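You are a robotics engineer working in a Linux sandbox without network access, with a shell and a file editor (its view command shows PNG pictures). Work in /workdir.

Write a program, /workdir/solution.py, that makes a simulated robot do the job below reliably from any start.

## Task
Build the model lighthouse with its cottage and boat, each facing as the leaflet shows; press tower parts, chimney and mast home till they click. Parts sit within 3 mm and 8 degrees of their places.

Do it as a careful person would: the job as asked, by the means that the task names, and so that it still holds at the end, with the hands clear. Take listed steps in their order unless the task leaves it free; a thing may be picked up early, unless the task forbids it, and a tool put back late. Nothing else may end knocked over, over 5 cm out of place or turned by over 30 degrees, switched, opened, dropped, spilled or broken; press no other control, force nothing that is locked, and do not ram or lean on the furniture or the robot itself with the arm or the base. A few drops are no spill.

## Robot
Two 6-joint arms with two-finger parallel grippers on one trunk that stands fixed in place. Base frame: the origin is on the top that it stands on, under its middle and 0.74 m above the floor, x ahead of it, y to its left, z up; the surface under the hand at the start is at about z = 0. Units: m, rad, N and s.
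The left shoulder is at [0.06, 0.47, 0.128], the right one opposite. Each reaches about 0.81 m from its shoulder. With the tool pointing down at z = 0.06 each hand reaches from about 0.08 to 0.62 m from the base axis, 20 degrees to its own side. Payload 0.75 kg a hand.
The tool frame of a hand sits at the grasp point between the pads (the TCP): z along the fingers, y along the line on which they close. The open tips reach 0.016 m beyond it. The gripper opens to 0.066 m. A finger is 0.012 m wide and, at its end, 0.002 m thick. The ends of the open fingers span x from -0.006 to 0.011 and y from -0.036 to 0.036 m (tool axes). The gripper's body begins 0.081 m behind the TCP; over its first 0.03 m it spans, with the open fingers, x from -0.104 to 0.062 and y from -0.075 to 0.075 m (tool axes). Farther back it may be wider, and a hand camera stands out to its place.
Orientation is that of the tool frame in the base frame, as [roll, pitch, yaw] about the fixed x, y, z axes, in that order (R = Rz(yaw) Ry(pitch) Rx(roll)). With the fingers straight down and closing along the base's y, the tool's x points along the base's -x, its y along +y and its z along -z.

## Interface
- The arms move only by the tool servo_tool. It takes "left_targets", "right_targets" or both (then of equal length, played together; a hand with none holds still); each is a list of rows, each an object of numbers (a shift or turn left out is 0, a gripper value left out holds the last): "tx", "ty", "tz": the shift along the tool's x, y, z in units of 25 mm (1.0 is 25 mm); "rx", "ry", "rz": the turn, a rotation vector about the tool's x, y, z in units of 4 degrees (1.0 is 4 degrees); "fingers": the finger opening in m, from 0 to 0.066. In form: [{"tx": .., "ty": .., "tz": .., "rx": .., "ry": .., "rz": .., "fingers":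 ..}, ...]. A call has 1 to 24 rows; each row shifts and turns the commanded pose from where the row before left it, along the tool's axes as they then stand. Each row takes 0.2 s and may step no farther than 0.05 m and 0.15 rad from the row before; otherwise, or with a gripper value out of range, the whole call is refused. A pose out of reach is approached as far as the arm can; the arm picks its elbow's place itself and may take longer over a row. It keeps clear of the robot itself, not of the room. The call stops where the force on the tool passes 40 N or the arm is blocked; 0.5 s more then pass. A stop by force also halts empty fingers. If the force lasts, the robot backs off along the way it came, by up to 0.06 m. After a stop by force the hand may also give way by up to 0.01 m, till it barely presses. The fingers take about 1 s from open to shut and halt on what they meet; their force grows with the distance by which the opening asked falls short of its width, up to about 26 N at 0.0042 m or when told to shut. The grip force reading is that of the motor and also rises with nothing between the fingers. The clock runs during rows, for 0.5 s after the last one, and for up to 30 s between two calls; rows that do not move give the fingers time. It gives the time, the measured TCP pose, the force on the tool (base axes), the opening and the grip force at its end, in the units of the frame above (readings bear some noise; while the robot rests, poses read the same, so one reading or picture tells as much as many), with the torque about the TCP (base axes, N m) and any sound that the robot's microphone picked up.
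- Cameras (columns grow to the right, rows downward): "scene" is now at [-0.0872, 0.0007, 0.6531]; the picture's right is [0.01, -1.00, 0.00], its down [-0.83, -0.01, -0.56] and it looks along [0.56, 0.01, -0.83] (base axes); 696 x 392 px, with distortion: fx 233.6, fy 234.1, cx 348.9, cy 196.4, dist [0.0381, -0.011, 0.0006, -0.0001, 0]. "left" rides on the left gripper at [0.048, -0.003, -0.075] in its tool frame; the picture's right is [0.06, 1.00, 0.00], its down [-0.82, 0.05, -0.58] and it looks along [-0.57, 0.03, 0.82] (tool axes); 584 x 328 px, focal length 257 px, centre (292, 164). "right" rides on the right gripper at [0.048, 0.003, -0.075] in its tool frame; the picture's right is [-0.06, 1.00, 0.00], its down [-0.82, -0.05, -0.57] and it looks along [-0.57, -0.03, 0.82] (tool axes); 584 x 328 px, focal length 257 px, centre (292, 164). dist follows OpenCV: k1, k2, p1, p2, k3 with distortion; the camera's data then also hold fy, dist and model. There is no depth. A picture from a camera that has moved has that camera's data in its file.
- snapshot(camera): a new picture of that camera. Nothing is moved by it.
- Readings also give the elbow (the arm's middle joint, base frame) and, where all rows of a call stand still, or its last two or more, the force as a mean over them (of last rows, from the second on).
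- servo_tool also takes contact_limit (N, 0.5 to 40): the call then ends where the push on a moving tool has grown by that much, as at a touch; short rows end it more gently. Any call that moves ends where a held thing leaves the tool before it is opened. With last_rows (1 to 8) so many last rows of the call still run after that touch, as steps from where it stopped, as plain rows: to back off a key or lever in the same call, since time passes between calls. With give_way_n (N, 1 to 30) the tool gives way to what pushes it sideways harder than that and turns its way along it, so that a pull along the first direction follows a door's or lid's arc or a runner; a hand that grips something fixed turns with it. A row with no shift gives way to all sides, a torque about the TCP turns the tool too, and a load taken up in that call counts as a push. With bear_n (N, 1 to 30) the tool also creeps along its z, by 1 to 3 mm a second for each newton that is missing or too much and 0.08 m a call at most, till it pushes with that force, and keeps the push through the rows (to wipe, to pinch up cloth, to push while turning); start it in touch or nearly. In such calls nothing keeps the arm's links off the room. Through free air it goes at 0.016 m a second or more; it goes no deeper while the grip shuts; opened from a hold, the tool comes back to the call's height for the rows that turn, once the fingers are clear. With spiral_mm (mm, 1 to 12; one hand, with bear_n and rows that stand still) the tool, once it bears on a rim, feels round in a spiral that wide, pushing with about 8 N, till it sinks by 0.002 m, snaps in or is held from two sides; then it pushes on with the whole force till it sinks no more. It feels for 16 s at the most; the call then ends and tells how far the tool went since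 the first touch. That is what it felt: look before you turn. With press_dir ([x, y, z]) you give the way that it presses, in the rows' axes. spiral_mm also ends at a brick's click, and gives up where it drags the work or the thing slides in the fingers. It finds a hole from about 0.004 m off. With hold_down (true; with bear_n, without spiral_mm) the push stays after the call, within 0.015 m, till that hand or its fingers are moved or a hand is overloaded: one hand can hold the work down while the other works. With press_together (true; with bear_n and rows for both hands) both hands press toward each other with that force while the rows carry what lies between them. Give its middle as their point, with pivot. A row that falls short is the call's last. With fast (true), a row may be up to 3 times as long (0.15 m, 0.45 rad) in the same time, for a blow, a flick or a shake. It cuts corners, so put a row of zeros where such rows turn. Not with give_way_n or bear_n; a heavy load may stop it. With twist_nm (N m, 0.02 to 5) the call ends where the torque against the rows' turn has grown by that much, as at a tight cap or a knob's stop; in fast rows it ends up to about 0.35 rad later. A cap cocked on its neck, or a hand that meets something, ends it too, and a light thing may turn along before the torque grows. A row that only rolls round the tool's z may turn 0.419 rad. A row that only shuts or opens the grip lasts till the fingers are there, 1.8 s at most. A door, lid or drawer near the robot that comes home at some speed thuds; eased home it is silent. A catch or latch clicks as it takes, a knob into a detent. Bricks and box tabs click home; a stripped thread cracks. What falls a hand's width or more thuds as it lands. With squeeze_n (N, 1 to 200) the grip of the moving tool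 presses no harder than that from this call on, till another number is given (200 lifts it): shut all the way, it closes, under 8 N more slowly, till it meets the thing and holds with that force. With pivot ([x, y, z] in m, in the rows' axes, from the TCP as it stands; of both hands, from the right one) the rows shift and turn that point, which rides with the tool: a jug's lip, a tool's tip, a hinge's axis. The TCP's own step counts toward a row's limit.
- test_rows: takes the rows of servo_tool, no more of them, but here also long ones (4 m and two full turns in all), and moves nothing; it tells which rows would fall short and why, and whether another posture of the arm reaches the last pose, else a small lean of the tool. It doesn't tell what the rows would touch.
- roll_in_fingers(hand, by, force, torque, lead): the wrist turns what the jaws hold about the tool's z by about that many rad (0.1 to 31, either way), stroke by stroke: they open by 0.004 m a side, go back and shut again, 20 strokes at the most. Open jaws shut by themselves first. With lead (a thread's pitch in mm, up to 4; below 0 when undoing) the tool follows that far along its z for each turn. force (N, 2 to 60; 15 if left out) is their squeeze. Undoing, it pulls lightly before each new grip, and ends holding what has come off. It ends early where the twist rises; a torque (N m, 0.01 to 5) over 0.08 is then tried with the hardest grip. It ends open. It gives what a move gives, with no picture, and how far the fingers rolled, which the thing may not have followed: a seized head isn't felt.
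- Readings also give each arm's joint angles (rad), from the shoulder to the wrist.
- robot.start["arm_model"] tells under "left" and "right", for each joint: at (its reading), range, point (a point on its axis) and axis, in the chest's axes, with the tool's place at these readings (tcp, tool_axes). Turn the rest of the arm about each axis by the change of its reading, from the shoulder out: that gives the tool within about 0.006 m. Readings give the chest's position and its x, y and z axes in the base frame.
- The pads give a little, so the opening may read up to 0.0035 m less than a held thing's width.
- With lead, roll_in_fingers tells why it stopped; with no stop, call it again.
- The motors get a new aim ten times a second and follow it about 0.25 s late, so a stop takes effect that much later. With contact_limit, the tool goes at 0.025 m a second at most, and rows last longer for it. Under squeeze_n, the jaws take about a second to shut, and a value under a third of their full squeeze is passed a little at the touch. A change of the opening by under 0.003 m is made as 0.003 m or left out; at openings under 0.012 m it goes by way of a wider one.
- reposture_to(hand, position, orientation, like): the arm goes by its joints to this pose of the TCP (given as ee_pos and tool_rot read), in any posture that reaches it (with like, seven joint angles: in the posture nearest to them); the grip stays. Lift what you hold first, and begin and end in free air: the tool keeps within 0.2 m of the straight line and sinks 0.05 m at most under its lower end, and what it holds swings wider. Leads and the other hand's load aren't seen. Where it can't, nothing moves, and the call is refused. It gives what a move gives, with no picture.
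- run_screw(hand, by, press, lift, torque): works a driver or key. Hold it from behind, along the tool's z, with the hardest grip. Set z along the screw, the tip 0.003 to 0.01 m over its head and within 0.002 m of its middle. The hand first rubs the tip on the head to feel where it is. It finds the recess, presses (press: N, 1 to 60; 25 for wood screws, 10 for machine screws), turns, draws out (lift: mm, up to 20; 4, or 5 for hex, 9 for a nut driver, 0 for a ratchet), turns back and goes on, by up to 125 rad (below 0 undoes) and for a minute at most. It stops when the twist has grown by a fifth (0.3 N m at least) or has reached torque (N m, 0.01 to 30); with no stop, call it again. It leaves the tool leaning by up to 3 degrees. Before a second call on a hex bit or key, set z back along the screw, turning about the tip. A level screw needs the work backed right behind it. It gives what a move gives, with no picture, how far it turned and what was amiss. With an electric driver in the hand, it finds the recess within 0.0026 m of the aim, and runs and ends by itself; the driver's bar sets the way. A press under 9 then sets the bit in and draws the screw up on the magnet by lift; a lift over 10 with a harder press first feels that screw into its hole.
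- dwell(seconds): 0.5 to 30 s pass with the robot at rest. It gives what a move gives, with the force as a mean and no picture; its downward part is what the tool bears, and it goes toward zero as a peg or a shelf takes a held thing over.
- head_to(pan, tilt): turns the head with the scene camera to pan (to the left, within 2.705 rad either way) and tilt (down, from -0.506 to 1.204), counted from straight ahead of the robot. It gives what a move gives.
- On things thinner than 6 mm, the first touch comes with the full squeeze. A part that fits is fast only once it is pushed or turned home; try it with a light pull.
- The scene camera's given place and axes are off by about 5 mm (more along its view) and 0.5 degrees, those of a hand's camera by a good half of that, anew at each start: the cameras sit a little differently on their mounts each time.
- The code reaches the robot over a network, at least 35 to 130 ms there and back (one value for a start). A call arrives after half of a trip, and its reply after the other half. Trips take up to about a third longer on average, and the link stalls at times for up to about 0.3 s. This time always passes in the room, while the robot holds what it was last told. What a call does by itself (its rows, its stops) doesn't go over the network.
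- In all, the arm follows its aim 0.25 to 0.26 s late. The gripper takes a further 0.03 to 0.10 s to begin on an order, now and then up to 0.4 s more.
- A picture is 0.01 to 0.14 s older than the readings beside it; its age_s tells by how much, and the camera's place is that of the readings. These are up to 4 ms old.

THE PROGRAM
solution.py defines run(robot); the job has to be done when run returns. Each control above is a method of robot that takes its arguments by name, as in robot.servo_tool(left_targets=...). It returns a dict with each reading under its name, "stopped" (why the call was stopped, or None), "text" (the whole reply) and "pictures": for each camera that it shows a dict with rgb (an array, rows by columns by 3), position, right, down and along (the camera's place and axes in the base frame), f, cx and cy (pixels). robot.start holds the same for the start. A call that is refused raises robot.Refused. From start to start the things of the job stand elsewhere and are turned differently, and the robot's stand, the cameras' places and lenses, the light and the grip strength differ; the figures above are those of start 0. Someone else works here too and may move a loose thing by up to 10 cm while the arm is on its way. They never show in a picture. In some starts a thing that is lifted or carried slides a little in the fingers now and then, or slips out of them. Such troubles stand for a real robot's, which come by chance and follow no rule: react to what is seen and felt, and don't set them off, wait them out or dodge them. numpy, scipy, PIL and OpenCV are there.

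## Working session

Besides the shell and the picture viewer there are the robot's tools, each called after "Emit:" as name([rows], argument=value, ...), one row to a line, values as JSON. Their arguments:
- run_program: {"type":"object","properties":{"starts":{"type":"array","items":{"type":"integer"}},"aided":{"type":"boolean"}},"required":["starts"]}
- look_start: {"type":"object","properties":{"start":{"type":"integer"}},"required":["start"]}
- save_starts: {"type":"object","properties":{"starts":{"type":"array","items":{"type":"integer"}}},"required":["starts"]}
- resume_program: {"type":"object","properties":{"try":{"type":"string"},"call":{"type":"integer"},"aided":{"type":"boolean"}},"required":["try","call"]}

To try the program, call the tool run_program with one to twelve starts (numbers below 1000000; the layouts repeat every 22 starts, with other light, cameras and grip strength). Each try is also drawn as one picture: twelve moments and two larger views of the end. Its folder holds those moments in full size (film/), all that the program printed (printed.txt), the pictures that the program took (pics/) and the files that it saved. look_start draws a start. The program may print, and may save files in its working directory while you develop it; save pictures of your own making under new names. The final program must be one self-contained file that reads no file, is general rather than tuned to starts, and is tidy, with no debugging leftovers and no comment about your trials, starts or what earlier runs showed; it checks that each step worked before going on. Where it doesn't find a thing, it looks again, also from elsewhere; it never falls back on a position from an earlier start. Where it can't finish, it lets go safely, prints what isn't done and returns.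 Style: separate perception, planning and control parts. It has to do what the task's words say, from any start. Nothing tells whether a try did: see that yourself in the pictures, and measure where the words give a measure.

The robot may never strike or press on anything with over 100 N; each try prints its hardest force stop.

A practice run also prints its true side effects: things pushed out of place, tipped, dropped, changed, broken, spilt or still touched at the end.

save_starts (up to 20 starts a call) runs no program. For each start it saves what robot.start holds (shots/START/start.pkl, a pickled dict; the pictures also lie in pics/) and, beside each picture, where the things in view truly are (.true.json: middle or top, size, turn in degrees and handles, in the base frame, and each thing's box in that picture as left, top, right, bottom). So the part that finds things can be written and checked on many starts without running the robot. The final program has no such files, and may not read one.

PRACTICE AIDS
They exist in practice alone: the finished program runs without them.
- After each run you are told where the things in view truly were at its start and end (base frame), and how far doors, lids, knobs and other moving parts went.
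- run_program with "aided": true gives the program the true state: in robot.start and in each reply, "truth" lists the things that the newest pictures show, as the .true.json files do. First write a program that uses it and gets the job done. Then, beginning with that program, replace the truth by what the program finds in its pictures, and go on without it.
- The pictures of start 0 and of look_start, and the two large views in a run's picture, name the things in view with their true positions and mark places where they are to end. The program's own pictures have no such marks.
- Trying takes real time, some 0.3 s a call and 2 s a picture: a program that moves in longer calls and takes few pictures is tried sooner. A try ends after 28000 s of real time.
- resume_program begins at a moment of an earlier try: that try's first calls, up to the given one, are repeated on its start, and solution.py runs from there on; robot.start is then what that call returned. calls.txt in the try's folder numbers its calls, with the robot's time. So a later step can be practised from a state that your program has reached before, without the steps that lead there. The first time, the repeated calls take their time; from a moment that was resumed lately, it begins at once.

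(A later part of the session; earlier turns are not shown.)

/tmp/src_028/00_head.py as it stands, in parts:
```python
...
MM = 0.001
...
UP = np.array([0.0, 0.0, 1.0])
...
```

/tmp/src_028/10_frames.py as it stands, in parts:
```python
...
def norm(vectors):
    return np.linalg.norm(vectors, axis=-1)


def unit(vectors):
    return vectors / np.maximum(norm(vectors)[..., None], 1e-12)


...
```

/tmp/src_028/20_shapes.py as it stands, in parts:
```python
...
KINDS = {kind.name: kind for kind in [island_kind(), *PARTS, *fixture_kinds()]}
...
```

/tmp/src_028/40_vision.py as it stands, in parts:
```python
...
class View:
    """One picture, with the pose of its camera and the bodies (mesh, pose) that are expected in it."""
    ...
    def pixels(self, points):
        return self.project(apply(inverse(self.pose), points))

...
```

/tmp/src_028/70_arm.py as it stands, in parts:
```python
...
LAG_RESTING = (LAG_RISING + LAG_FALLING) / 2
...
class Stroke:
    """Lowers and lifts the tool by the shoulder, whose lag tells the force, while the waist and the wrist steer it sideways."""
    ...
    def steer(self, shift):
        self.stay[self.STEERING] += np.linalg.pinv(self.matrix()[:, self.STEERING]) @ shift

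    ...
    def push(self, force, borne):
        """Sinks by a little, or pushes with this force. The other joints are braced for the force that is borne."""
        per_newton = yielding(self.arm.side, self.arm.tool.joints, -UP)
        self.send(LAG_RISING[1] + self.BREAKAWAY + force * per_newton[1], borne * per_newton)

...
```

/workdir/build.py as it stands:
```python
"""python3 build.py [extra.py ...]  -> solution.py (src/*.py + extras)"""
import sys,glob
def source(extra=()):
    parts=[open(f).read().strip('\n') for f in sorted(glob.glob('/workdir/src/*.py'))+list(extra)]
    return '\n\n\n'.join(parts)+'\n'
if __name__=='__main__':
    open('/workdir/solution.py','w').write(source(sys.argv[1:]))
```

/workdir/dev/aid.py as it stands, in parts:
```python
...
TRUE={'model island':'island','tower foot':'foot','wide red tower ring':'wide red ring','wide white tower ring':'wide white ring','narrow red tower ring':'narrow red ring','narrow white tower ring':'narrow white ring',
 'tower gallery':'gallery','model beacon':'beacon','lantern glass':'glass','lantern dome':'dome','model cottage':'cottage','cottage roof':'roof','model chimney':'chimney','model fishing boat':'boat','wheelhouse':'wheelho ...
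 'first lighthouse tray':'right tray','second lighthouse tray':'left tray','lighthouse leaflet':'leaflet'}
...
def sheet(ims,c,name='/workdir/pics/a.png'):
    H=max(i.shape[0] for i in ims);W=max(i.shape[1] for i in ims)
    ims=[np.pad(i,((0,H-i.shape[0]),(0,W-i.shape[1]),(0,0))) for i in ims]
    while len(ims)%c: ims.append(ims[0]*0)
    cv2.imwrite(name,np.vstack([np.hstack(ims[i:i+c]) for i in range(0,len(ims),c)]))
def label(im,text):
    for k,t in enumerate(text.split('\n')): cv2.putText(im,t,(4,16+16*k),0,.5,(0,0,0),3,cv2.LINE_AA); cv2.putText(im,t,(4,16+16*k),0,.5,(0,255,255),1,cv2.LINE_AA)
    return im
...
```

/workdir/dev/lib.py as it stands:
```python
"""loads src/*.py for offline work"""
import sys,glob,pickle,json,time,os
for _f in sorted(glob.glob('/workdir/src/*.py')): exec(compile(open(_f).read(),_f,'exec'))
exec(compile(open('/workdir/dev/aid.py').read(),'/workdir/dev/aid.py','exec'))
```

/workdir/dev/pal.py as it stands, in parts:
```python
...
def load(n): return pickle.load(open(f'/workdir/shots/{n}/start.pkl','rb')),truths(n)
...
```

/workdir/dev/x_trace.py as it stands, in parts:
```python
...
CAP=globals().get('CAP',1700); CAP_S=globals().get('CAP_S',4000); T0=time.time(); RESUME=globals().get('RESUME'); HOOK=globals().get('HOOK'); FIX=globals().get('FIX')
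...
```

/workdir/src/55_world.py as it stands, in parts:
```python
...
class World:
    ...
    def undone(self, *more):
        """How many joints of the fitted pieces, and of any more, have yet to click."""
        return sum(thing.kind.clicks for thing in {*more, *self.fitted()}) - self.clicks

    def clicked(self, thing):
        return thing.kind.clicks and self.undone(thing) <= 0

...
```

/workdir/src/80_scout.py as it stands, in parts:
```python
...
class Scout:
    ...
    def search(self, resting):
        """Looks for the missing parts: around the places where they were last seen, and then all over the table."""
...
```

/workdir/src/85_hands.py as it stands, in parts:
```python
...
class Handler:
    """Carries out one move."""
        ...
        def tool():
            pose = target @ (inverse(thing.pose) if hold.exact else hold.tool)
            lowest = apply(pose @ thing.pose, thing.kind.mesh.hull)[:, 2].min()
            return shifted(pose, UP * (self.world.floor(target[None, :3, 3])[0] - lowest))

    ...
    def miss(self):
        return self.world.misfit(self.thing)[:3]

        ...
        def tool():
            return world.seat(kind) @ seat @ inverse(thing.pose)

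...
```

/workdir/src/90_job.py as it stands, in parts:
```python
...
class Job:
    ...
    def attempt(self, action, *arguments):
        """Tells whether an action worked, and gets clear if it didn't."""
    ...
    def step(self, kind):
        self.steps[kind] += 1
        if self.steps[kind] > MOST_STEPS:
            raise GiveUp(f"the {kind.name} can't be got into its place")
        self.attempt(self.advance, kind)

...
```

```bash
cd /workdir && python3 dev/t33.py 029_start3 244 335 y | cut -c1-130 | grep "press\|lower\|grip" ; echo; grep -n "" runs/029_start1/log.txt | awk -F: '$0 ~ / (99[0-9]|100[0-9]|103[0-9]|104[0-9]|107[0-9]|108[0-9]) (press|lower|grip)/' | cut -d: -f2- | cut -c1-130
```

```text
244 lower0  [0.2 -0.2 16.6] L -2 -13 1 6 | f@86 wrr@124 
245 lower3  [-1.0 -0.5 11.4] L -4 -14 -4 2 | f@86 wrr@124 wwr+11/1@93 
246 lower0  [-1.4 -0.6 10.0] L -4 -12 -2 -4 | f@86 wrr@124 wwr+9/1@93 
247 lower0  [-0.9 -0.4 7.8] L -6 -11 -5 -3 | f@86 wrr@124 wwr+6/1@93 
248 lower0  [-0.5 -0.6 6.0] L -4 -14 -2 1 | f@86 wrr@124 wwr+5/1@93 
249 press3  [-0.9 -0.6 2.2] L -3 -1 0 2 | f@86 wrr@124 wwr+1/1@93 
250 press3  [-0.8 -0.5 2.2] L 3 -3 2 4 | f@86 wrr@124 wwr+1/1@93 
251 press6  [-0.5 -0.2 1.9] L 7 0 2 10 | f@86 wrr@124 wwr+1@93 
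252 press9  [-0.5 -0.3 1.9] L 11 5 2 9 | f@86 wrr@124 wwr+1@93 
253 press12 [-0.4 -0.3 1.8] L 16 9 -4 11 | f@86 wrr@124 wwr+1@93 
254 press15 [-0.3 -0.3 1.8] L 20 15 -3 10 | f@86 wrr@124 wwr+1/1@93 
255 press18 [-0.3 -0.4 1.7] L 26 19 -5 12 | f@86 wrr@124 wwr/1@93 
256 press21 [-0.4 -0.4 1.6] L 31 23 -4 13 | f@86 wrr@124 wwr/1@93 
257 press24 [-0.4 -0.4 1.4] L 36 25 -1 18 | f@86 wrr@124 wwr/2@93 
258 press27 [-0.5 -0.5 1.4] L 40 30 -1 17 | f@86 wrr@124 wwr/2@93 
261 grip    L -19 -6 -3 0 | f@86 wrr@124 wwr@92 
268 grip    L -33 -1 3 -1 | f@86 wrr@124 wwr@92 
287 grip    L 0 -3 5 5 | f@86 wrr@124 wwr@92 
306 lower0  [0.2 -0.4 11.8] L -5 -7 4 -2 | f@86 wrr@124 wwr@92 nrr+11/1@93 
307 lower0  [0.2 -0.3 11.0] L -2 -9 4 0 | f@86 wrr@124 wwr@92 nrr+10/1@93 
308 lower0  [0.2 -0.3 11.0] L 0 -12 4 3 | f@86 wrr@124 wwr@92 nrr+10/1@93 
309 lower3  [-0.7 -0.2 5.5] L -5 -13 0 0 | f@86 wrr@124 wwr@92 nrr+4/2@93 
311 grip    L -22 -5 4 -2 | f@86 wrr@124 wwr@92 nrr+2@93 
318 grip    L -34 -11 1 -2 | f@86 wrr@124 wwr@92 nrr+2@92 
319 press3  [-0.6 -0.3 0.7] L 2 0 0 0 | f@86 wrr@124 wwr@92 nrr+1@92 
320 press6  [-0.4 -0.2 0.7] L 8 2 0 3 | f@86 wrr@124 wwr@92 nrr+1@92 
321 press9  [-0.4 -0.2 0.6] L 12 5 0 5 | f@86 wrr@124 wwr@92 nrr+1@92 
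322 press12 [-0.5 -0.2 0.6] L 12 18 0 -3 | f@86 wrr@124 wwr@92 nrr+1@92 
323 press15 [-0.3 -0.2 0.5] L 24 15 0 5 | f@86 wrr@124 wwr@92 nrr+1@92 
324 press18 [-0.3 -0.2 0.5] L 26 18 0 7 | f@86 wrr@124 wwr@92 nrr+1@92 
325 press21 [-0.3 -0.2 0.4] L 31 22 -1 9 | f@86 wrr@124 wwr@92 nrr+1@92 
326 press24 [-0.4 -0.3 0.4] L 38 21 0 14 | f@86 wrr@124 wwr@92 nrr+1@92 
327 press27 [-0.4 -0.4 0.2] L 41 23 -3 17 | f@86 wrr@124 wwr@92 nrr+1@92 snap
330 grip    L -19 -4 0 -1 | f@86 wrr@124 wwr@92 nrr@92 

    990 lower0 e[0.1 0.2 -2.4] lag -1 -6 -4 0 1 6 F -2 2 4 op 11.8  rel[0.2 1.1 9.1] tilt 0.6
    991 lower0 e[0.3 0.0 -0.3] lag 0 -3 -4 -10 -1 15 F -0 1 5 op 11.8  rel[0.5 1.1 8.8] tilt 0.6
    992 lower3 e[-0.3 0.3 -5.8] lag 0 -6 -3 0 0 2 F -2 3 3 op 11.8  rel[0.1 1.5 3.0] tilt 1.3
    993 press3 e[-0.2 0.1 -1.5] lag 0 0 -2 -9 0 2 F -1 1 6 op 11.8  rel[-0.1 1.6 1.4] tilt 1.4
    994 press3 e[-0.0 0.0 -0.2] lag 0 2 0 1 -1 -9 F -3 3 7 op 11.8  rel[-0.2 1.6 1.2] tilt 1.6
    995 press6 e[0.1 -0.3 0.2] lag 0 6 3 -12 -2 8 F -2 1 9 op 11.8  rel[0.1 1.4 1.4] tilt 1.2
    996 press9 e[0.0 0.0 -0.1] lag 0 12 5 -20 0 12 F 0 -0 13 op 11.8  rel[0.1 1.4 1.3] tilt 1.1
    997 press12 e[-0.1 0.1 -0.1] lag 0 16 9 -24 -3 10 F -4 2 15 op 11.8  rel[-0.0 1.5 1.2] tilt 1.2
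    998 press15 e[-0.3 0.5 -0.6] lag 0 22 14 -12 -4 -2 F -3 3 15 op 11.8  rel[-0.3 2.1 0.6] tilt 1.4
    999 press18 e[0.0 -0.3 -0.6] lag 0 25 17 -18 -3 -2 F -2 3 18 op 11.3  rel[-0.3 1.8 -0.0] tilt 1.5
    1000 press21 e[-0.0 -0.0 0.0] lag 0 31 22 -11 -3 -12 F -2 3 20 op 11.3  rel[-0.3 1.8 -0.0] tilt 1.6
    1001 press24 e[0.0 0.0 0.1] lag 0 36 25 -18 -5 -2 F 0 3 23 op 11.3  rel[-0.3 1.9 0.1] tilt 1.6
    1002 press27 e[-0.0 0.0 -0.1] lag 0 40 29 -18 -3 -7 F -0 2 26 op 11.3  rel[-0.3 1.9 -0.0] tilt 1.7
    1005 grip e[0.0 0.0 0.0] lag 0 -19 -6 0 0 0 F 3 -3 -1 op 21.4 
    1033 grip e[-1.4 -0.2 -3.3] lag -1 -36 -10 0 -1 -5 F 4 -3 0 op 12.0 
    1034 press3 e[0.3 0.1 0.0] lag 0 3 -3 0 4 0 F 0 0 7 op 12.0  rel[0.1 -0.7 0.7] tilt 0.1
    1035 press6 e[-0.0 -0.0 -0.0] lag 0 6 2 2 2 0 F -9 9 7 op 12.0  rel[0.0 -0.7 0.7] tilt 0.1
    1036 press9 e[0.1 0.1 0.0] lag 1 12 6 0 3 1 F -4 5 12 op 12.0  rel[0.1 -0.6 0.7] tilt 0.1
    1037 press12 e[0.3 0.1 0.2] lag 2 15 14 0 0 1 F -6 7 13 op 12.0  rel[0.4 -0.5 0.9] tilt 0.2
    1038 press15 e[0.0 0.1 0.0] lag 2 22 17 1 2 2 F 1 0 21 op 12.0  rel[0.4 -0.4 0.9] tilt 0.2
    1039 press18 e[0.0 0.1 0.0] lag 3 27 19 2 4 2 F 4 -3 23 op 12.0  rel[0.4 -0.3 0.9] tilt 0.2
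    1040 press21 e[-0.0 0.0 -0.1] lag 3 31 23 4 5 0 F 3 -2 24 op 12.0  rel[0.4 -0.3 0.8] tilt 0.2
    1041 press24 e[0.0 0.1 0.1] lag 5 36 26 1 6 2 F 4 -4 28 op 12.0  rel[0.3 -0.3 0.9] tilt 0.4
    1042 press27 e[0.1 0.0 0.0] lag 6 44 22 2 16 3 F -2 4 23 op 12.0  rel[0.4 -0.3 0.9] tilt 0.2
    1043 press30 e[-0.5 0.3 -0.0] lag 6 46 25 4 16 3 F 2 -1 29 op 12.0  rel[-0.1 0.0 0.9] tilt 0.2
    1046 grip e[0.0 0.0 0.0] lag 0 -19 -6 0 0 0 F 0 -0 -2 op 21.8 
    1070 grip e[0.1 0.3 -2.5] lag -1 -27 -5 0 1 0 F 12 -13 2 op 11.8 
    1071 press3 e[-0.1 0.2 -0.0] lag 0 3 -3 1 2 0 F 4 -4 11 op 11.8  rel[0.4 0.2 0.4] tilt 0.0
    1072 press6 e[0.1 -0.1 0.1] lag 0 7 1 2 3 0 F -4 6 9 op 11.8  rel[0.5 0.1 0.5] tilt 0.0
    1073 press9 e[0.1 -0.0 0.0] lag 1 10 7 0 1 1 F -9 10 12 op 11.8  rel[0.6 0.1 0.5] tilt 0.3
    1074 press12 e[-0.0 0.1 -0.1] lag 1 20 3 0 10 1 F 2 -1 17 op 11.8  rel[0.5 0.1 0.5] tilt 0.3
    1075 press15 e[-0.1 -0.0 -0.0] lag 1 22 6 0 12 1 F -2 2 16 op 11.8  rel[0.4 0.1 0.5] tilt 0.3
    1076 press18 e[0.0 0.1 0.0] lag 1 27 8 1 13 1 F -2 3 17 op 11.8  rel[0.4 0.2 0.5] tilt 0.3
    1077 press21 e[-0.2 0.2 0.1] lag 1 29 17 3 8 0 F -8 9 17 op 11.8  rel[0.3 0.4 0.5] tilt 0.3
    1078 press24 e[-0.1 -0.0 -0.3] lag 1 35 20 4 8 -1 F -0 -1 24 op 11.8  rel[0.1 0.4 0.2] tilt 0.3
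    1079 press27 e[-0.0 -0.0 0.0] lag 1 41 24 4 7 -1 F -4 5 24 op 11.8  rel[0.1 0.4 0.2] tilt 0.4
    1080 press30 e[0.0 0.1 -0.1] lag 1 46 27 4 8 -1 F -9 10 22 op 11.8  rel[0.1 0.5 0.1] tilt 0.4
    1081 press33 e[-0.1 0.1 -0.2] lag 1 51 28 5 9 -1 F 5 -5 34 op 11.8  rel[0.0 0.6 -0.1] tilt 0.4
    1084 grip e[-0.2 -0.2 0.2] lag 0 -19 -5 0 0 1 F -1 1 -0 op 21.6 
```

```bash
cd /workdir && cat dev/sm.py; cat dev/aid.py | head -50; python3 - <<'E'
import pickle
s,L=pickle.load(open('/workdir/runs/029_start1/log.pkl','rb')); L=[l for l in L if l[2] is not None]
for i in (990,995,1000,1005,1030,1040,1045,1080):
    for t in L[i][2].get('truth') or []:
        if 'himney' in t['name'] or 'roof' in t['name']: print(i+1,t)
E
```

```text
"""one line per move. usage: sm.py runglob [-q: only moves with trouble]"""
import sys,glob,re
quiet='-q' in sys.argv
for d in [d for a in sys.argv[1:] if a[0]!='-' for d in sorted(glob.glob('/workdir/runs/'+a+'*'))]:
    L=open(d+'/log.txt').read().split('\n'); print('#',d.split('/')[-1]); rows=[]; cur=None; low=False
    def ab(s):
        for a,b in(('wide red ring','wrr'),('wide white ring','wwr'),('narrow red ring','nrr'),('narrow white ring','nwr')): s=s.replace(a,b)
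        return s
    for l in map(ab,L):
        t=l.split()
        if not t: continue
        if t[0]=='==':
            if t[2] in('fit','set_down') and cur and cur['k']=='pick': cur['s']+=' > %s%s'%('' if t[2]=='fit' else 'DOWN ',t[8]); cur['k']=t[2]; continue
            cur=dict(k=t[2],s='%s '%t[1]+(' '.join([t[3],t[4][0].upper()+t[8]]+[t[5]]*(t[5]!='exact')) if t[2]=='pick' else ' '.join(t[2:4] if t[2]=='examine' else t[2:9])),x='',tries=0,press=0,q=1,bad=False); rows.append(cur)
        elif cur is None: continue
        elif t[0]=='TROUBLE': cur['x']+=' [T%s %s]'%(t[1],' '.join(t[2:])[:70]); cur['bad']=True
        elif t[0]=='REFUSED': cur['x']+=' [REF %s]'%' '.join(t[1:])[:70]; cur['bad']=True
        elif t[0]=='!!':
            if 'stopped' not in l: cur['x']+=' '+''.join(t[2:])[:20]
        elif t[0]=='sits':
            if not ' True ' in l: cur['x']+=' NOSIT'+l[l.index('['):]; cur['bad']=True
        elif t[0]=='examined': cur['x']+=' '+' '.join(t[1:]); cur['bad']|=t[1]!='True'
        elif t[0]=='recognised': cur['x']+=' '+t[1]
        elif t[0]=='facings': cur['x']+=' m'+t[-1]
        elif t[0]=='look':
            for n,q in re.findall(r'([a-z]+) (\d\.\d\d!?)',l.split('err')[0]):
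                if float(q.rstrip('!'))<.4: cur['x']+=' %s@%s:%s'%(n,t[1],q[1:])
        elif t[0]=='Traceback': cur['x']+=' EXC '+[x for x in L if x.strip()][-1][:100]; cur['bad']=True
        elif t[0]=='accept': cur['x']+=' '+' '.join(t[1:]).replace(' owed 0','')
        if len(t)>1 and t[0].isdigit():
            if t[1][:5]=='lower' and not low: cur['tries']+=1
            if t[1][:5]=='press': cur['press']=max(cur['press'],int(t[1][5:]))
            low=t[1][:5]=='lower'
    for r in rows:
        if not quiet or r['bad'] or r['tries']>2: print(' ',r['s'],('x%d p%d'%(r['tries'],r['press']))*(r['k']=='fit' or r['press']>0),r['x'][:400])
np.set_printoptions(suppress=True, precision=3, linewidth=190)
TRUE={'model island':'island','tower foot':'foot','wide red tower ring':'wide red ring','wide white tower ring':'wide white ring','narrow red tower ring':'narrow red ring','narrow white tower ring':'narrow white ring',
 'tower gallery':'gallery','model beacon':'beacon','lantern glass':'glass','lantern dome':'dome','model cottage':'cottage','cottage roof':'roof','model chimney':'chimney','model fishing boat':'boat','wheelhouse':'wheelhouse','model mast':'mast',
 'first lighthouse tray':'right tray','second lighthouse tray':'left tray','lighthouse leaflet':'leaflet'}
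def true_pose(t):
    c=np.array(t['centre'])
    if t['tilt']>45:
        R=turn(2,t['yaw']*DEG)@turn(0,np.pi/2); return frame(c-R[:,2]*t['size'][2]/2,R)
    return frame([c[0],c[1],t['foot_top_z'][0]],turn(2,t['yaw']*DEG))
def draw(view,bodies,ks=None,s=2,crop=None,rot=True,gamma=.8):
    im=cv2.resize((255*(view.image[...,::-1]/255)**gamma).clip(0,255).astype('u1'),None,fx=s,fy=s,interpolation=cv2.INTER_CUBIC)
    for k in (range(len(bodies)) if ks is None else ks):
        o=view.outline([bodies[k]]+bodies[:k]+bodies[k+1:],250)
        if o is None: continue
        for p in (view.pixels(apply(bodies[k][1],o.points))+.5)*s-.5: cv2.circle(im,(int(round(p[0]*4)),int(round(p[1]*4))),3,(0,255,0),-1,cv2.LINE_AA,2)
    if crop is not None:
        x0,y0,w,h=crop; x0=int(np.clip(x0,0,view.size[0]-w)); y0=int(np.clip(y0,0,view.size[1]-h)); im=im[int(y0*s):int(y0*s)+int(h*s),int(x0*s):int(x0*s)+int(w*s)]
    return np.ascontiguousarray(im[::-1,::-1] if rot else im)
def sheet(ims,c,name='/workdir/pics/a.png'):
    H=max(i.shape[0] for i in ims);W=max(i.shape[1] for i in ims)
    ims=[np.pad(i,((0,H-i.shape[0]),(0,W-i.shape[1]),(0,0))) for i in ims]
    while len(ims)%c: ims.append(ims[0]*0)
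    cv2.imwrite(name,np.vstack([np.hstack(ims[i:i+c]) for i in range(0,len(ims),c)]))
def label(im,text):
    for k,t in enumerate(text.split('\n')): cv2.putText(im,t,(4,16+16*k),0,.5,(0,0,0),3,cv2.LINE_AA); cv2.putText(im,t,(4,16+16*k),0,.5,(0,255,255),1,cv2.LINE_AA)
    return im
def six(d): return '[%s | %s]'%(' '.join('%.1f'%v for v in d[:3]/MM),' '.join('%.1f'%v for v in d[3:]/DEG))
991 {'name': 'cottage roof', 'centre': [0.47, 0.025, 0.077], 'size': [0.056, 0.04, 0.038], 'yaw': 93.0, 'tilt': 0, 'foot_top_z': [0.058, 0.096]}
991 {'name': 'model chimney', 'centre': [0.471, 0.041, 0.104], 'size': [0.013, 0.013, 0.016], 'yaw': 121.0, 'tilt': 178, 'foot_top_z': [0.095, 0.112]}
996 {'name': 'cottage roof', 'centre': [0.471, 0.025, 0.077], 'size': [0.056, 0.04, 0.038], 'yaw': 94.0, 'tilt': 0, 'foot_top_z': [0.058, 0.096]}
996 {'name': 'model chimney', 'centre': [0.47, 0.042, 0.096], 'size': [0.013, 0.013, 0.016], 'yaw': 121.0, 'tilt': 179, 'foot_top_z': [0.088, 0.104]}
1001 {'name': 'cottage roof', 'centre': [0.471, 0.025, 0.077], 'size': [0.056, 0.04, 0.038], 'yaw': 94.0, 'tilt': 0, 'foot_top_z': [0.058, 0.096]}
1001 {'name': 'model chimney', 'centre': [0.47, 0.042, 0.096], 'size': [0.013, 0.013, 0.016], 'yaw': 131.0, 'tilt': 179, 'foot_top_z': [0.088, 0.104]}
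1006 {'name': 'cottage roof', 'centre': [0.471, 0.025, 0.077], 'size': [0.056, 0.04, 0.038], 'yaw': 94.0, 'tilt': 0, 'foot_top_z': [0.058, 0.096]}
1006 {'name': 'model chimney', 'centre': [0.47, 0.042, 0.096], 'size': [0.013, 0.013, 0.016], 'yaw': 131.0, 'tilt': 180, 'foot_top_z': [0.088, 0.104]}
1031 {'name': 'cottage roof', 'centre': [0.471, 0.025, 0.077], 'size': [0.056, 0.04, 0.038], 'yaw': 94.0, 'tilt': 0, 'foot_top_z': [0.058, 0.096]}
1031 {'name': 'model chimney', 'centre': [0.47, 0.042, 0.096], 'size': [0.013, 0.013, 0.016], 'yaw': 131.0, 'tilt': 180, 'foot_top_z': [0.088, 0.104]}
1041 {'name': 'cottage roof', 'centre': [0.471, 0.025, 0.077], 'size': [0.056, 0.04, 0.038], 'yaw': 94.0, 'tilt': 0, 'foot_top_z': [0.058, 0.096]}
1041 {'name': 'model chimney', 'centre': [0.469, 0.041, 0.096], 'size': [0.013, 0.013, 0.016], 'yaw': 130.0, 'tilt': 180, 'foot_top_z': [0.088, 0.104]}
1046 {'name': 'cottage roof', 'centre': [0.471, 0.025, 0.077], 'size': [0.056, 0.04, 0.038], 'yaw': 94.0, 'tilt': 0, 'foot_top_z': [0.058, 0.096]}
1046 {'name': 'model chimney', 'centre': [0.469, 0.042, 0.096], 'size': [0.013, 0.013, 0.016], 'yaw': 130.0, 'tilt': 180, 'foot_top_z': [0.088, 0.104]}
1081 {'name': 'cottage roof', 'centre': [0.471, 0.025, 0.077], 'size': [0.056, 0.04, 0.038], 'yaw': 94.0, 'tilt': 0, 'foot_top_z': [0.058, 0.096]}
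1081 {'name': 'model chimney', 'centre': [0.469, 0.042, 0.096], 'size': [0.013, 0.013, 0.016], 'yaw': 122.0, 'tilt': 180, 'foot_top_z': [0.088, 0.104]}
```

```bash
cd /workdir && cat dev/lib.py | head -40; ls shots | head -40 | tr '\n' ' '; python3 - <<'E'
import json,glob,re
for s in range(22):
    T={}
    for f in glob.glob(f'/workdir/shots/{s}/pics/*.true.json'):
        d=json.load(open(f))
        for t in (d if isinstance(d,list) else d.get('things',[])): T[t['name']]=t
    print(s,' '.join('%s:%d'%(n.split()[-1][:5],t['tilt']) for n,t in T.items() if t.get('tilt')), '| chim' , T.get('model chimney',{}).get('tilt'), T.get('model chimney',{}).get('yaw'))
E
for r in 029_start2 029_start5; do python3 - <<E
import pickle
s,L=pickle.load(open('/workdir/runs/$r/log.pkl','rb')); L=[l for l in L if l[2] is not None]
last={}
for l in L:
    for t in l[2].get('truth') or []: last[t['name']]=t
print({k:last[k]['tilt'] for k in ('model chimney','lantern glass')})
E
done
```

```text
"""loads src/*.py for offline work"""
import sys,glob,pickle,json,time,os
for _f in sorted(glob.glob('/workdir/src/*.py')): exec(compile(open(_f).read(),_f,'exec'))
exec(compile(open('/workdir/dev/aid.py').read(),'/workdir/dev/aid.py','exec'))
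0 1 10 11 12 13 14 15 16 17 18 19 2 20 21 22 23 3 4 44 45 5 6 7 8 9 0 chimn:90 | chim 90 -141.0
1 chimn:90 | chim 90 103.0
2 chimn:90 | chim 90 -142.0
3 chimn:90 | chim 90 116.0
4 chimn:90 | chim 90 -155.0
5 chimn:90 | chim 90 -138.0
6 chimn:90 | chim 90 141.0
7 chimn:90 | chim 90 106.0
8 chimn:90 | chim 90 28.0
9 chimn:90 | chim 90 -58.0
10 chimn:90 | chim 90 156.0
11 chimn:90 | chim 90 80.0
12 chimn:90 | chim 90 81.0
13 chimn:90 | chim 90 6.0
14 chimn:90 | chim 90 26.0
15 chimn:90 | chim 90 -42.0
16 chimn:90 | chim 90 97.0
17 chimn:90 | chim 90 -3.0
18 chimn:90 | chim 90 -102.0
19 chimn:90 | chim 90 149.0
20 chimn:90 | chim 90 46.0
21 chimn:90 | chim 90 -176.0
{'model chimney': 180, 'lantern glass': 0}
{'model chimney': 180, 'lantern glass': 0}
```

```bash
cd /workdir && python3 dev/sm.py 029_start2 029_start5 2>&1 | cut -c1-200 | grep -A4 "chimney" | head -40; cat runs/029_start2/printed.txt | tail -5; ls runs/029_start2 | grep -v "^v0\|^v1\|^ck"; cat runs/029_start2/calls.txt | tail -3
```

```text
  698 examine chimney   0.71 0.78 True err[0.7 1.4 -0.4] tilt 90/90
  705 chimney L-40 > 58 x2 p27  snap [0.3 -0.3 -1.2 | 7.2 16.8 0.0]
  776 examine boat   0.62 m3208 True err[0.6 1.9 -0.6] yaw 0 tilt 0/0
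  780 boat L35 > 35 x5 p9  [0.3 1.4 -0.5 | -0.7 -1.1 0.8]
  878 wheelhouse L35 > 35 x1 p9  [-0.1 -0.0 -0.2 | -0.9 -0.8 -0.7]
  928 mast L30 > 30 x1 p15  snap [0.2 0.1 0.1 | 0.2 0.5 0.0]
--
  1045 examine chimney   0.81 0.83 True err[-0.4 1.0 -1.1] tilt 90/90
  1052 chimney L35 > DOWN 35  
  1105 examine chimney   0.80 0.80 True err[-0.9 0.7 -0.0] tilt 90/90
  1113 chimney L-45 > 45 x1 p15  snap [0.3 0.1 0.4 | 0.1 -0.4 -0.0]
  1173 examine boat   0.74 m3591 True err[-0.3 0.7 -0.7] yaw -0 tilt 0/0
  1177 boat L20 > DOWN 20  
  1230 examine boat   0.69 m4288 True err[-0.7 0.9 -0.8] yaw 0 tilt 0/0
  1234 boat L45 > 45 x1 p9  NOSIT[-0.3 0.6 5.3 | 8.5 -0.1 -0.3] [T1293 the boat doesn't sit in its place]
The model is built.
calls 991 real 1834
calls.txt
film
film.png
log.pkl
log.txt
pics
printed.txt
solution.py
989 1213.5 s snapshot
990 1219.6 s servo_tool
991 1220.4 s reposture_to
```

```bash
cd /workdir && cat dev/t31.py; cat up.py | head -30; grep -n "look" runs/029_start5/log.txt | awk '$3>1044 && $3<1175' | cut -c1-110 | head -40; ls runs/029_start5/pics | head -5
```

```text
"""zoom on a thing in logged snapshots: run n:x,y,w,h ..."""
exec(open('/workdir/dev/lib.py').read())
start,L=pickle.load(open(f'runs/{sys.argv[1]}/log.pkl','rb')); L=[l for l in L if l[2] is not None]; ims=[]
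for a in sys.argv[2:]:
    n,c=a.split(':'); x,y,w,h=map(int,c.split(',')); im=list(L[int(n)-1][2]['pictures'].values())[0]['rgb'][::-1,::-1,::-1][y:y+h,x:x+w]
    ims.append(cv2.resize((255*(im/255)**.65).astype('u1'),None,fx=480/h,fy=480/h,interpolation=cv2.INTER_CUBIC))
sheet(ims,4)
import cv2,sys,numpy as np
# usage: up.py scale cols [r] files...
a=sys.argv[1:]; s=float(a[0]); c=int(a[1]); a=a[2:]; rot=False
if a[0]=='r': rot=True; a=a[1:]
ims=[]
for f in a:
    crop=None
    if ':' in f: f,crop=f.split(':'); crop=[int(x) for x in crop.split(',')]
    im=cv2.imread(f)
    if crop: im=im[crop[1]:crop[3],crop[0]:crop[2]]
    if rot: im=im[::-1,::-1]
    ims.append(cv2.resize(im,None,fx=s,fy=s,interpolation=cv2.INTER_CUBIC if s>1 else cv2.INTER_AREA))
H=max(i.shape[0] for i in ims);W=max(i.shape[1] for i in ims)
ims=[np.pad(i,((0,H-i.shape[0]),(0,W-i.shape[1]),(0,0))) for i in ims]
while len(ims)%c: ims.append(ims[0]*0)
cv2.imwrite('/workdir/pics/a.png',np.vstack([np.hstack(ims[i:i+c]) for i in range(0,len(ims),c)]))
1064:  look 1045 l islan 0.87 foot 0.94 wrr 0.97 roof 0.80  err[0.4 0.3 -0.6] yaw -0 tilt 0/0
1070:  look 1049 l islan 0.80 mast 0.95  err[-0.7 0.9 -0.9] tilt 90/90
1073:  look 1052 l islan 0.82  err[-0.1 0.5 -1.1] tilt 90/90
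1079:  look 1056 l islan 0.78 chimn 0.91  err[-0.4 0.7 -1.2] tilt 90/90
1082:  look 1059 l islan 0.78 chimn 0.91  err[-0.3 0.4 -1.1] tilt 90/90
1086:  look 1063 l chimn 0.87  err[-0.4 0.5 -1.1] tilt 90/90
1091:  look 1068 l chimn 0.84  err[-0.4 0.5 -1.1] tilt 90/90
1102:  look 1080 l chimn 0.81  err[-0.2 0.7 0.3] tilt 91/92
1105:  look 1083 l chimn 0.87 islan 0.85 ft 0.95 boat 0.87 wheel 0.82  err[-1.2 1.2 -0.3] tilt 89/90
1130:  look 1109 l islan 0.87 ft 0.89 boat 0.83 wheel 0.85  err[-2.5 1.6 -0.4] tilt 90/90
1133:  look 1113 l ft 0.93 boat 0.79 wheel 0.84  err[-0.5 1.5 -0.1] tilt 90/90
1139:  look 1117 l ft 0.99 boat 0.51 wheel 0.83 chimn 0.85  err[-0.7 0.8 -0.1] tilt 90/90
1142:  look 1120 l ft 0.95 boat 0.77 wheel 0.82 chimn 0.86  err[-0.7 0.8 -0.2] tilt 90/90
1146:  look 1124 l boat 0.75 chimn 0.85  err[-0.6 0.9 -0.2] tilt 90/90
1151:  look 1129 l boat 0.73 chimn 0.87  err[-0.6 1.0 -0.2] tilt 90/90
1161:  look 1140 l chimn 0.77  err[-0.6 0.5 0.0] tilt 91/90
1164:  look 1144 l chimn 0.91 islan 0.81 roof 0.76 wwr 0.80  err[-1.3 -0.0 0.2] tilt 179/1
1169:  look 1149 l chimn 0.95 islan 0.87 roof 0.75 wwr 0.93  err[-1.1 -0.2 0.8] tilt 180/1
1173:  look 1153 l chimn 0.95 islan 0.86 roof 0.78 wwr 0.92  err[-1.1 0.3 1.1] tilt 180/1
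1194:  look 1173 l islan 0.89 roof 0.74 wrr 0.98 chimn 0.90  err[-0.5 0.4 -0.6] tilt 180/0
000_left.json
000_left.png
000_right.json
000_right.png
000_scene.json
```

```bash
cd /workdir && cat > dev/t38.py <<'E'
"""zoom on a true thing in logged snapshots: run name n..."""
exec(open('/workdir/dev/lib.py').read())
ims=[]
for a in sys.argv[2:]:
  run,ns=a.split(':')
  start,L=pickle.load(open(f'runs/{run}/log.pkl','rb')); L=[l for l in L if l[2] is not None]
  for n in map(int,ns.split(',')):
    r=L[n-1][2]; side=list(r['pictures'])[0]; p=r['pictures'][side]; t=[t for t in r['truth'] if TRUE.get(t['name'])==sys.argv[1]]
    if not t: continue
    t=t[0]; b=t.get('box') or t.get('boxes')
    v=cv2.imread(f'runs/{run}/v{n:04d}.jpg'); 
    if b is None: print(t); continue
    b=b[side] if isinstance(b,dict) else b
    cx,cy=(b[0]+b[2])//2,(b[1]+b[3])//2; h=max(b[2]-b[0],b[3]-b[1])*3//4+6
    im=np.pad(p['rgb'],((h,h),(h,h),(0,0)))[cy:cy+2*h,cx:cx+2*h][::-1,::-1,::-1]
    ims.append(label(cv2.resize((255*(im/255)**.65).astype('u1'),(300,300),interpolation=cv2.INTER_CUBIC),'%d yaw %d tilt %d'%(n,t['yaw'],t['tilt'])))
sheet(ims,5)
E
python3 dev/t38.py chimney 029_start5:1049,1052,1056 2>&1 | tail -3
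```

```text
  File "/workdir/dev/aid.py", line 20, in sheet
    H=max(i.shape[0] for i in ims);W=max(i.shape[1] for i in ims)
ValueError: max() iterable argument is empty
```

```bash
cd /workdir && python3 - <<'E'
import re
s=open('dev/t38.py').read()
a=s.index("    v=cv2"); b=s.index("    im=np.pad")
s=s[:a]+'''    W=Upk_world(run,n); v=View(p); v.pose=W; c=v.pixels(np.array([t['centre']]))[0]; cx,cy=c.astype(int); h=int(max(t['size'])*.8*257/norm(np.array(t['centre'])-W[:3,3]))+14
'''+s[b:]
s=s.replace("ims=[]\n","ims=[]\n",1).replace("W=Upk_world(run,n); v=View(p); v.pose=W;","v=View(p); W=v.pose;")
s=s.replace("+14\n","+34\n")
open('dev/t38.py','w').write(s)
E
python3 dev/t38.py chimney 029_start5:1049,1052,1063,1080,1109,1113,1124,1140,1149,1173 2>&1 | tail -3
```

```text
(no output)
```

View /workdir/pics/a.png

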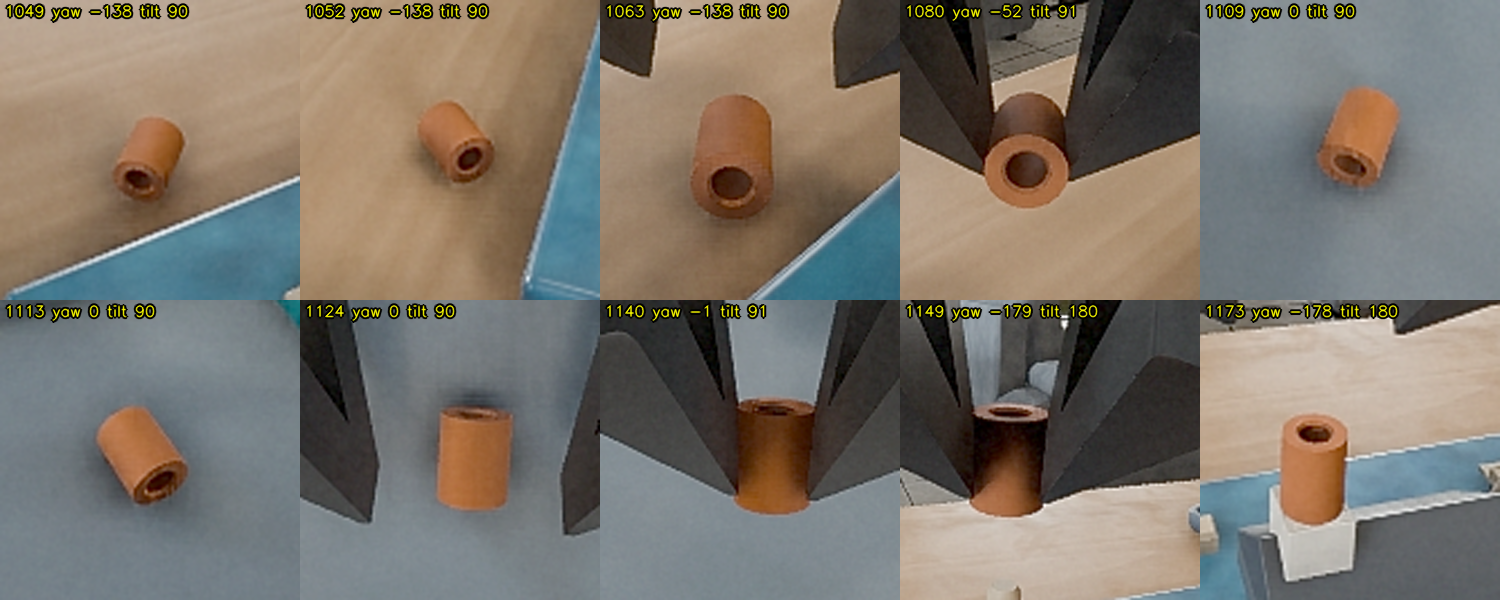

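```bash
cd /workdir && cat > dev/t39.py <<'E'
import glob,re,collections,sys
R=collections.defaultdict(list)
for d in sorted(glob.glob('/workdir/runs/0[1-9]*')):
    try: L=open(d+'/log.txt').read().split('\n')
    except: continue
    part=None;f=None;snap=False;lean=None
    for l in L:
        t=l.split()
        if not t: continue
        if t[0]=='==' and t[2] in('pick','fit'):
            m=re.search(r'(pick|fit) (.*) (left|right) .*lean (-?\d+)',l); part=m[2]; lean=m[4]
        if t[0]=='!!' and 'snap' in l: snap=True; continue
        if len(t)>1 and t[0].isdigit():
            if snap: R[(d.split('start')[1],part)].append('%s:%s'%(d.split('/')[-1][1:3],t[1].replace('press',''))+('s' if lean and abs(int(lean))>62 else ''))
            snap=False
for k in sorted(R): print(k,' '.join(R[k]))
E
python3 dev/t39.py | cut -c1-250
```

```text
('0', 'beacon') 23:cmd
('0', 'foot') 22:cmd 23:cmd
('0', 'gallery') 23:cmd
('0', 'narrow red ring') 23:cmd
('0', 'narrow white ring') 23:cmd
('0', 'wide red ring') 22:cmd 23:cmd
('0', 'wide white ring') 23:cmd
('1', 'beacon') 24:27 24:cmd 24:18 24:cmd 24:18 24:30 24:cmd 24:cmd 24:15 24:12 24:24 24:27 24:27 24:21 24:33 24:24 24:cmd 24:15 24:cmd 24:24 24:12 24:12 24:24 24:27 24:cmd 24:18 24:27 24:21 24:21 24:15 24:24 24:cmd
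('1', 'dome') 24:9 24:21 24:30 24:cmd 24:15 24:27 24:grip 24:15 24:21 29:12
('1', 'foot') 23:cmd 24:15 29:15
('1', 'gallery') 23:cmd 24:6 24:30 29:9
('1', 'glass') 24:9 24:24 24:cmd 24:30 24:cmd 29:lower9 29:12
('1', 'mast') 29:21
('1', 'narrow red ring') 23:creep 24:9 29:12
('1', 'narrow white ring') 23:cmd 24:12 29:12
('1', 'wide red ring') 23:cmd 24:18 29:18 29:15s
('1', 'wide white ring') 23:cmd 24:12 29:9
('2', 'beacon') 24:12 24:cmd
('2', 'chimney') 29:cmd
('2', 'dome') 25:15 25:cmd 25:cmd 25:27 25:27 29:12
('2', 'foot') 23:cmd 24:9 29:9
('2', 'gallery') 24:9 25:9 25:cmd 25:21 25:30 25:24 25:cmd 25:27 25:24 26:grip 27:grip 29:9
('2', 'glass') 25:21 25:cmd 25:24 25:27 25:27 29:18
('2', 'mast') 29:15
('2', 'narrow red ring') 23:cmd 24:6 24:6 29:12
('2', 'narrow white ring') 23:cmd 24:12 29:12
('2', 'wide red ring') 23:cmd 24:6 28:9s 29:12
('2', 'wide white ring') 23:cmd 24:24 28:15s 29:21
('3', 'foot') 29:12
('3', 'gallery') 29:9
('3', 'glass') 29:cmd 29:lower0
('3', 'narrow red ring') 29:27
('3', 'narrow white ring') 29:cmd
('3', 'wide red ring') 29:12
('3', 'wide white ring') 29:cmd
('5', 'chimney') 29:15
('5', 'dome') 29:27
('5', 'foot') 29:21
('5', 'gallery') 29:21 29:cmd
('5', 'glass') 29:18
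('5', 'mast') 29:21
('5', 'narrow red ring') 29:6
('5', 'narrow white ring') 29:21
('5', 'wide red ring') 29:21 29:15s 29:18s 29:15s
('5', 'wide white ring') 29:15
```

```bash
cd /workdir && cat > dev/x9.py <<'E'
# how hard does the unclicked ring have to be pressed?
RESUME=('029_start3',336); CAP=700; CAP_S=1500
def HOOK():
    def press(self,most):
        stroke,start=Stroke(self.arm),self.miss(); stroke.stay,last=self.arm.tool.joints+LAG_RESTING,start
        with suppress(Trouble):
            for force in range(3,49,3):
                for _ in range(4):
                    if self.world.clicked(self.thing): return
                    stroke.push(force,force+1); now=self.miss()
                    sunk,aside,last=last[2]-now[2],(now-start)*(1,1,0),now
                    if now[2]<-6*MM: return
                    stroke.steer(-sunk*UP-.7*unit(aside)*max(norm(aside)-.3*MM,0))
                    if norm(aside)<1.2*MM and sunk<1.5*MM: break
    Handler.press=press
    def exp(job):
        w=job.world; k=KINDS['narrow white ring']; job.step(k)
        if w.undone()>0: job.attempt(job.press_again,w.things[k.name],48)
    Job.build=exp
exec(open('/workdir/dev/x_trace.py').read())
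E
python3 build.py dev/x9.py
```

```text
(no output)
```

Emit:
resume_program(try="029_start3", call=336, aided=true)

```text
start 3: the program ran to its end; ended at 506 s after 68 calls; force stops 0; side effects: none; picture: runs/030_start3/film.png
truly, at the start (base frame, m): model island middle [0.517, -0.013, 0.02], turned 86.0 degrees; model beacon middle [0.638, -0.317, 0.02], turned 88.0 degrees; model cottage middle [0.394, 0.067, 0.018], turned -92.0 degrees; cottage roof middle [0.468, 0.298, 0.023], turned 129.0 degrees; model fishing boat middle [0.548, 0.359, 0.018], turned -2.0 degrees; wheelhouse middle [0.656, 0.313, 0.014], turned -127.0 degrees; tower foot middle [0.446, -0.238, 0.028], turned 73.0 degrees; wide red tower ring middle [0.535, -0.396, 0.026], turned 88.0 degrees; wide white tower ring middle [0.636, -0.239, 0.026], turned 88.0 degrees; narrow red tower ring middle [0.533, -0.311, 0.026], turned 88.0 degrees; narrow white tower ring middle [0.636, -0.395, 0.026], turned 88.0 degrees; tower gallery middle [0.435, -0.393, 0.015], turned 88.0 degrees; lantern glass middle [0.438, -0.313, 0.023], turned 88.0 degrees; lantern dome middle [0.541, -0.231, 0.024], turned 88.0 degrees; model chimney middle [0.431, 0.216, 0.011], turned 116.0 degrees; model mast middle [0.639, 0.215, 0.036], turned 89.0 degrees
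truly, at the end (base frame, m): model island middle [0.517, -0.014, 0.02], turned 86.0 degrees; model beacon middle [0.638, -0.316, 0.02], turned 88.0 degrees; model cottage middle [0.394, 0.067, 0.018], turned -92.0 degrees; cottage roof middle [0.468, 0.298, 0.023], turned 129.0 degrees; model fishing boat middle [0.548, 0.359, 0.018], turned -2.0 degrees; wheelhouse middle [0.656, 0.313, 0.014], turned -127.0 degrees; tower foot middle [0.494, -0.078, 0.054], turned 86.0 degrees; wide red tower ring middle [0.494, -0.078, 0.09], turned 124.0 degrees; wide white tower ring middle [0.494, -0.078, 0.124], turned 92.0 degrees; narrow red tower ring middle [0.494, -0.078, 0.159], turned 92.0 degrees; narrow white tower ring middle [0.494, -0.078, 0.193], turned 117.0 degrees; tower gallery middle [0.436, -0.393, 0.015], turned 88.0 degrees; lantern glass middle [0.438, -0.313, 0.023], turned 88.0 degrees; lantern dome middle [0.541, -0.231, 0.024], turned 88.0 degrees; model chimney middle [0.431, 0.216, 0.011], turned 116.0 degrees; model mast middle [0.639, 0.215, 0.036], turned 89.0 degrees
Not done: gallery, beacon, glass, dome, cottage, roof, chimney, boat, wheelhouse, mast.
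calls 404 real 116
```

```bash
cd /workdir && grep -v look runs/030_start3/log.txt | tail -28 | cut -c1-140
```

```text
  !! 376  snap, snap
    376 grip e[-0.4 -0.6 -0.3] lag 0 -20 -4 3 -5 -1 F -0 -0 -1 op 45.6 
    378 creep e[-0.3 1.3 -4.5] lag -1 -35 4 0 -12 0 F 14 12 3 op 45.6 
    379 creep e[-0.7 0.8 -2.8] lag -1 -32 -4 -4 -4 4 F 15 14 4 op 45.6 
    380 creep e[-0.1 -0.0 -2.5] lag -1 -33 -7 -2 -1 1 F 11 10 -1 op 45.6 
    381 creep e[-0.2 -0.3 -2.4] lag -1 -33 -12 -1 1 -1 F 7 6 -2 op 45.6 
    382 creep e[-0.4 -0.8 -0.1] lag -1 -32 -8 0 -5 -3 F 0 0 -6 op 45.6 
    383 grip e[-0.9 -0.9 -0.3] lag 0 -33 -7 -5 -9 0 F 2 2 -0 op 35.6 
    384 press3 e[0.2 -0.0 -0.1] lag 0 2 -2 1 4 -1 F -4 -4 5 op 35.6  rel[0.4 -0.2 1.2] tilt 0.4
    385 press6 e[0.0 0.0 0.0] lag 0 7 1 1 6 -1 F -4 -4 7 op 35.6  rel[0.4 -0.2 1.2] tilt 0.4
    386 press9 e[-0.1 -0.1 0.0] lag 0 12 3 1 8 -1 F -2 -1 11 op 35.6  rel[0.3 -0.3 1.2] tilt 0.4
    387 press12 e[0.1 0.1 -0.2] lag 0 17 6 0 12 -3 F -1 0 14 op 35.6  rel[0.4 -0.2 1.0] tilt 0.4
    388 press15 e[-0.2 -0.1 -0.0] lag 0 22 8 -1 15 0 F 7 6 20 op 35.6  rel[0.2 -0.3 1.0] tilt 0.4
    389 press18 e[-0.1 0.2 0.0] lag 0 26 12 -1 17 -2 F -4 -3 15 op 35.6  rel[0.1 -0.1 1.0] tilt 0.4
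    390 press21 e[0.0 -0.1 0.0] lag 0 31 15 -1 19 -2 F 6 5 24 op 35.6  rel[0.1 -0.2 1.0] tilt 0.4
    391 press24 e[0.0 -0.0 -0.1] lag -1 36 18 1 21 -7 F 3 3 23 op 35.6  rel[0.1 -0.2 0.9] tilt 0.4
    392 press27 e[-0.0 0.0 -0.0] lag 0 40 22 -3 23 -1 F 7 7 28 op 35.6  rel[0.0 -0.2 0.9] tilt 0.5
  !! 393  snap
    393 press30 e[-0.1 -0.1 -0.4] lag -1 45 24 0 25 -4 F 7 7 29 op 35.6  rel[-0.0 -0.3 0.5] tilt 0.4
    394 cmd e[-0.0 0.2 0.1] lag 0 -20 -3 -1 -2 0 F 2 2 0 op 35.6  rel[-0.1 -0.1 0.6] tilt 0.5
    395 cmd e[0.0 0.0 0.0] lag 0 -19 -6 0 0 0 F 2 2 0 op 35.6  rel[-0.1 -0.1 0.6] tilt 0.5
    396 grip e[0.0 0.0 0.4] lag 0 -18 -6 0 0 0 F 3 3 0 op 45.4 
    397 creep e[-1.4 -1.1 -4.9] lag 0 -19 -18 0 1 0 F -4 -4 -6 op 45.4 
    398 creep e[-1.0 -0.6 -1.3] lag 0 -18 -16 1 -2 -1 F -6 -6 -6 op 45.4 
    399 creep e[-0.3 0.2 2.6] lag 0 -17 -10 -1 -4 1 F -8 -7 -7 op 45.4 
    400 creep e[-0.5 -0.3 -2.0] lag 0 -4 -26 -2 7 2 F -8 -7 -4 op 45.4 
  accept [-0.1 -0.0 0.5 | -0.2 0.4 -0.0] owed 0
    404 travel e[-4.1 -1.4 2.7] lag -4 -16 -6 2 5 -1 F 8 1 5 op 45.4 
```

```bash
cd /workdir && python3 dev/t33.py 030_start3 366 384 y | cut -c1-130;  python3 dev/t33.py 029_start3 370 380 y | cut -c1-130
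```

```text
366 creep   [-3.6 -3.7 31.8] L -8 -13 1 -5 | f@86 wrr@124 wwr@92 nrr@92 
367 creep   [-0.1 -0.9 23.2] L -10 -10 1 -10 | f@86 wrr@124 wwr@92 nrr@92 
368 snap | f@86 wrr@124 wwr@92 nrr@92 
369 creep   [1.2 2.5 24.5] L -27 5 0 -10 | f@86 wrr@124 wwr@92 nrr@92 
370 creep   [0.1 1.7 15.6] L -29 -5 0 0 | f@86 wrr@124 wwr@92 nrr@92 
371 creep   [0.0 1.4 13.9] L -32 -3 -2 -1 | f@86 wrr@124 wwr@92 nrr@92 
372 snap | f@86 wrr@124 wwr@92 nrr@92 nwr+13/1@114 
373 lower0  [-0.4 -0.0 8.7] L -4 -10 -1 2 | f@86 wrr@124 wwr@92 nrr@92 nwr+8/1@114 
374 lower0  [-0.7 -0.7 6.5] L -4 -11 -2 0 | f@86 wrr@124 wwr@92 nrr@92 nwr+5/2@114 
375 cmd     [-1.5 -1.3 6.0] L -20 -3 0 -7 | f@86 wrr@124 wwr/1@92 nrr/1@92 nwr+5/2@114 pop, pop
376 grip    L -20 -4 3 -5 | f@86 wrr@124 wwr@92 nrr+1@92 nwr+2@118 snap, snap
377 snap | f@86 wrr@124 wwr@92 nrr+1@92 nwr+2@118 
378 creep   L -35 4 0 -12 | f@86 wrr@124 wwr@92 nrr+1@92 nwr+2@118 
379 creep   L -32 -4 -4 -4 | f@86 wrr@124 wwr@92 nrr+1@92 nwr+2@118 
380 creep   L -33 -7 -2 -1 | f@86 wrr@124 wwr@92 nrr+1@92 nwr+2@118 
381 creep   L -33 -12 -1 1 | f@86 wrr@124 wwr@92 nrr+1@92 nwr+2@118 
382 creep   L -32 -8 0 -5 | f@86 wrr@124 wwr@92 nrr+1@92 nwr+2@118 
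383 grip    L -33 -7 -5 -9 | f@86 wrr@124 wwr@92 nrr+1@92 nwr+2@117 
384 press3  [0.4 -0.2 1.2] L 2 -2 1 4 | f@86 wrr@124 wwr@92 nrr@92 nwr+2@117 
370 creep   [-3.1 -3.4 32.3] L -13 -2 -1 -13 | f@86 wrr@124 wwr@92 nrr@92 
371 creep   [0.7 0.8 25.5] L -12 1 0 -12 | f@86 wrr@124 wwr@92 nrr@92 
372 snap | f@86 wrr@124 wwr@92 nrr@92 
373 creep   [1.6 1.5 21.6] L -26 0 2 -3 | f@86 wrr@124 wwr@92 nrr@92 
374 creep   [0.8 0.7 18.3] L -28 4 2 -6 | f@86 wrr@124 wwr@92 nrr@92 
375 creep   [0.0 0.2 13.1] L -30 0 3 -3 | f@86 wrr@124 wwr@92 nrr@92 nwr+13/1@114 
376 snap | f@86 wrr@124 wwr@92 nrr@92 nwr+13/1@114 
377 lower0  [-1.1 -0.2 7.5] L 0 -17 2 8 | f@86 wrr@124 wwr@92 nrr@92 nwr+7/1@114 
378 lower0  [-1.4 -0.5 5.9] L -4 -16 2 5 | f@86 wrr@124 wwr@92 nrr@92 nwr+5/1@114 
379 cmd     [-1.5 -0.8 5.8] L -19 -6 0 0 | f@86 wrr@124 wwr@92 nrr@92 nwr+5/1@114 
380 grip    L -18 -7 0 -2 | f@86 wrr@124 wwr@92 nrr@92 nwr+2@116 
```

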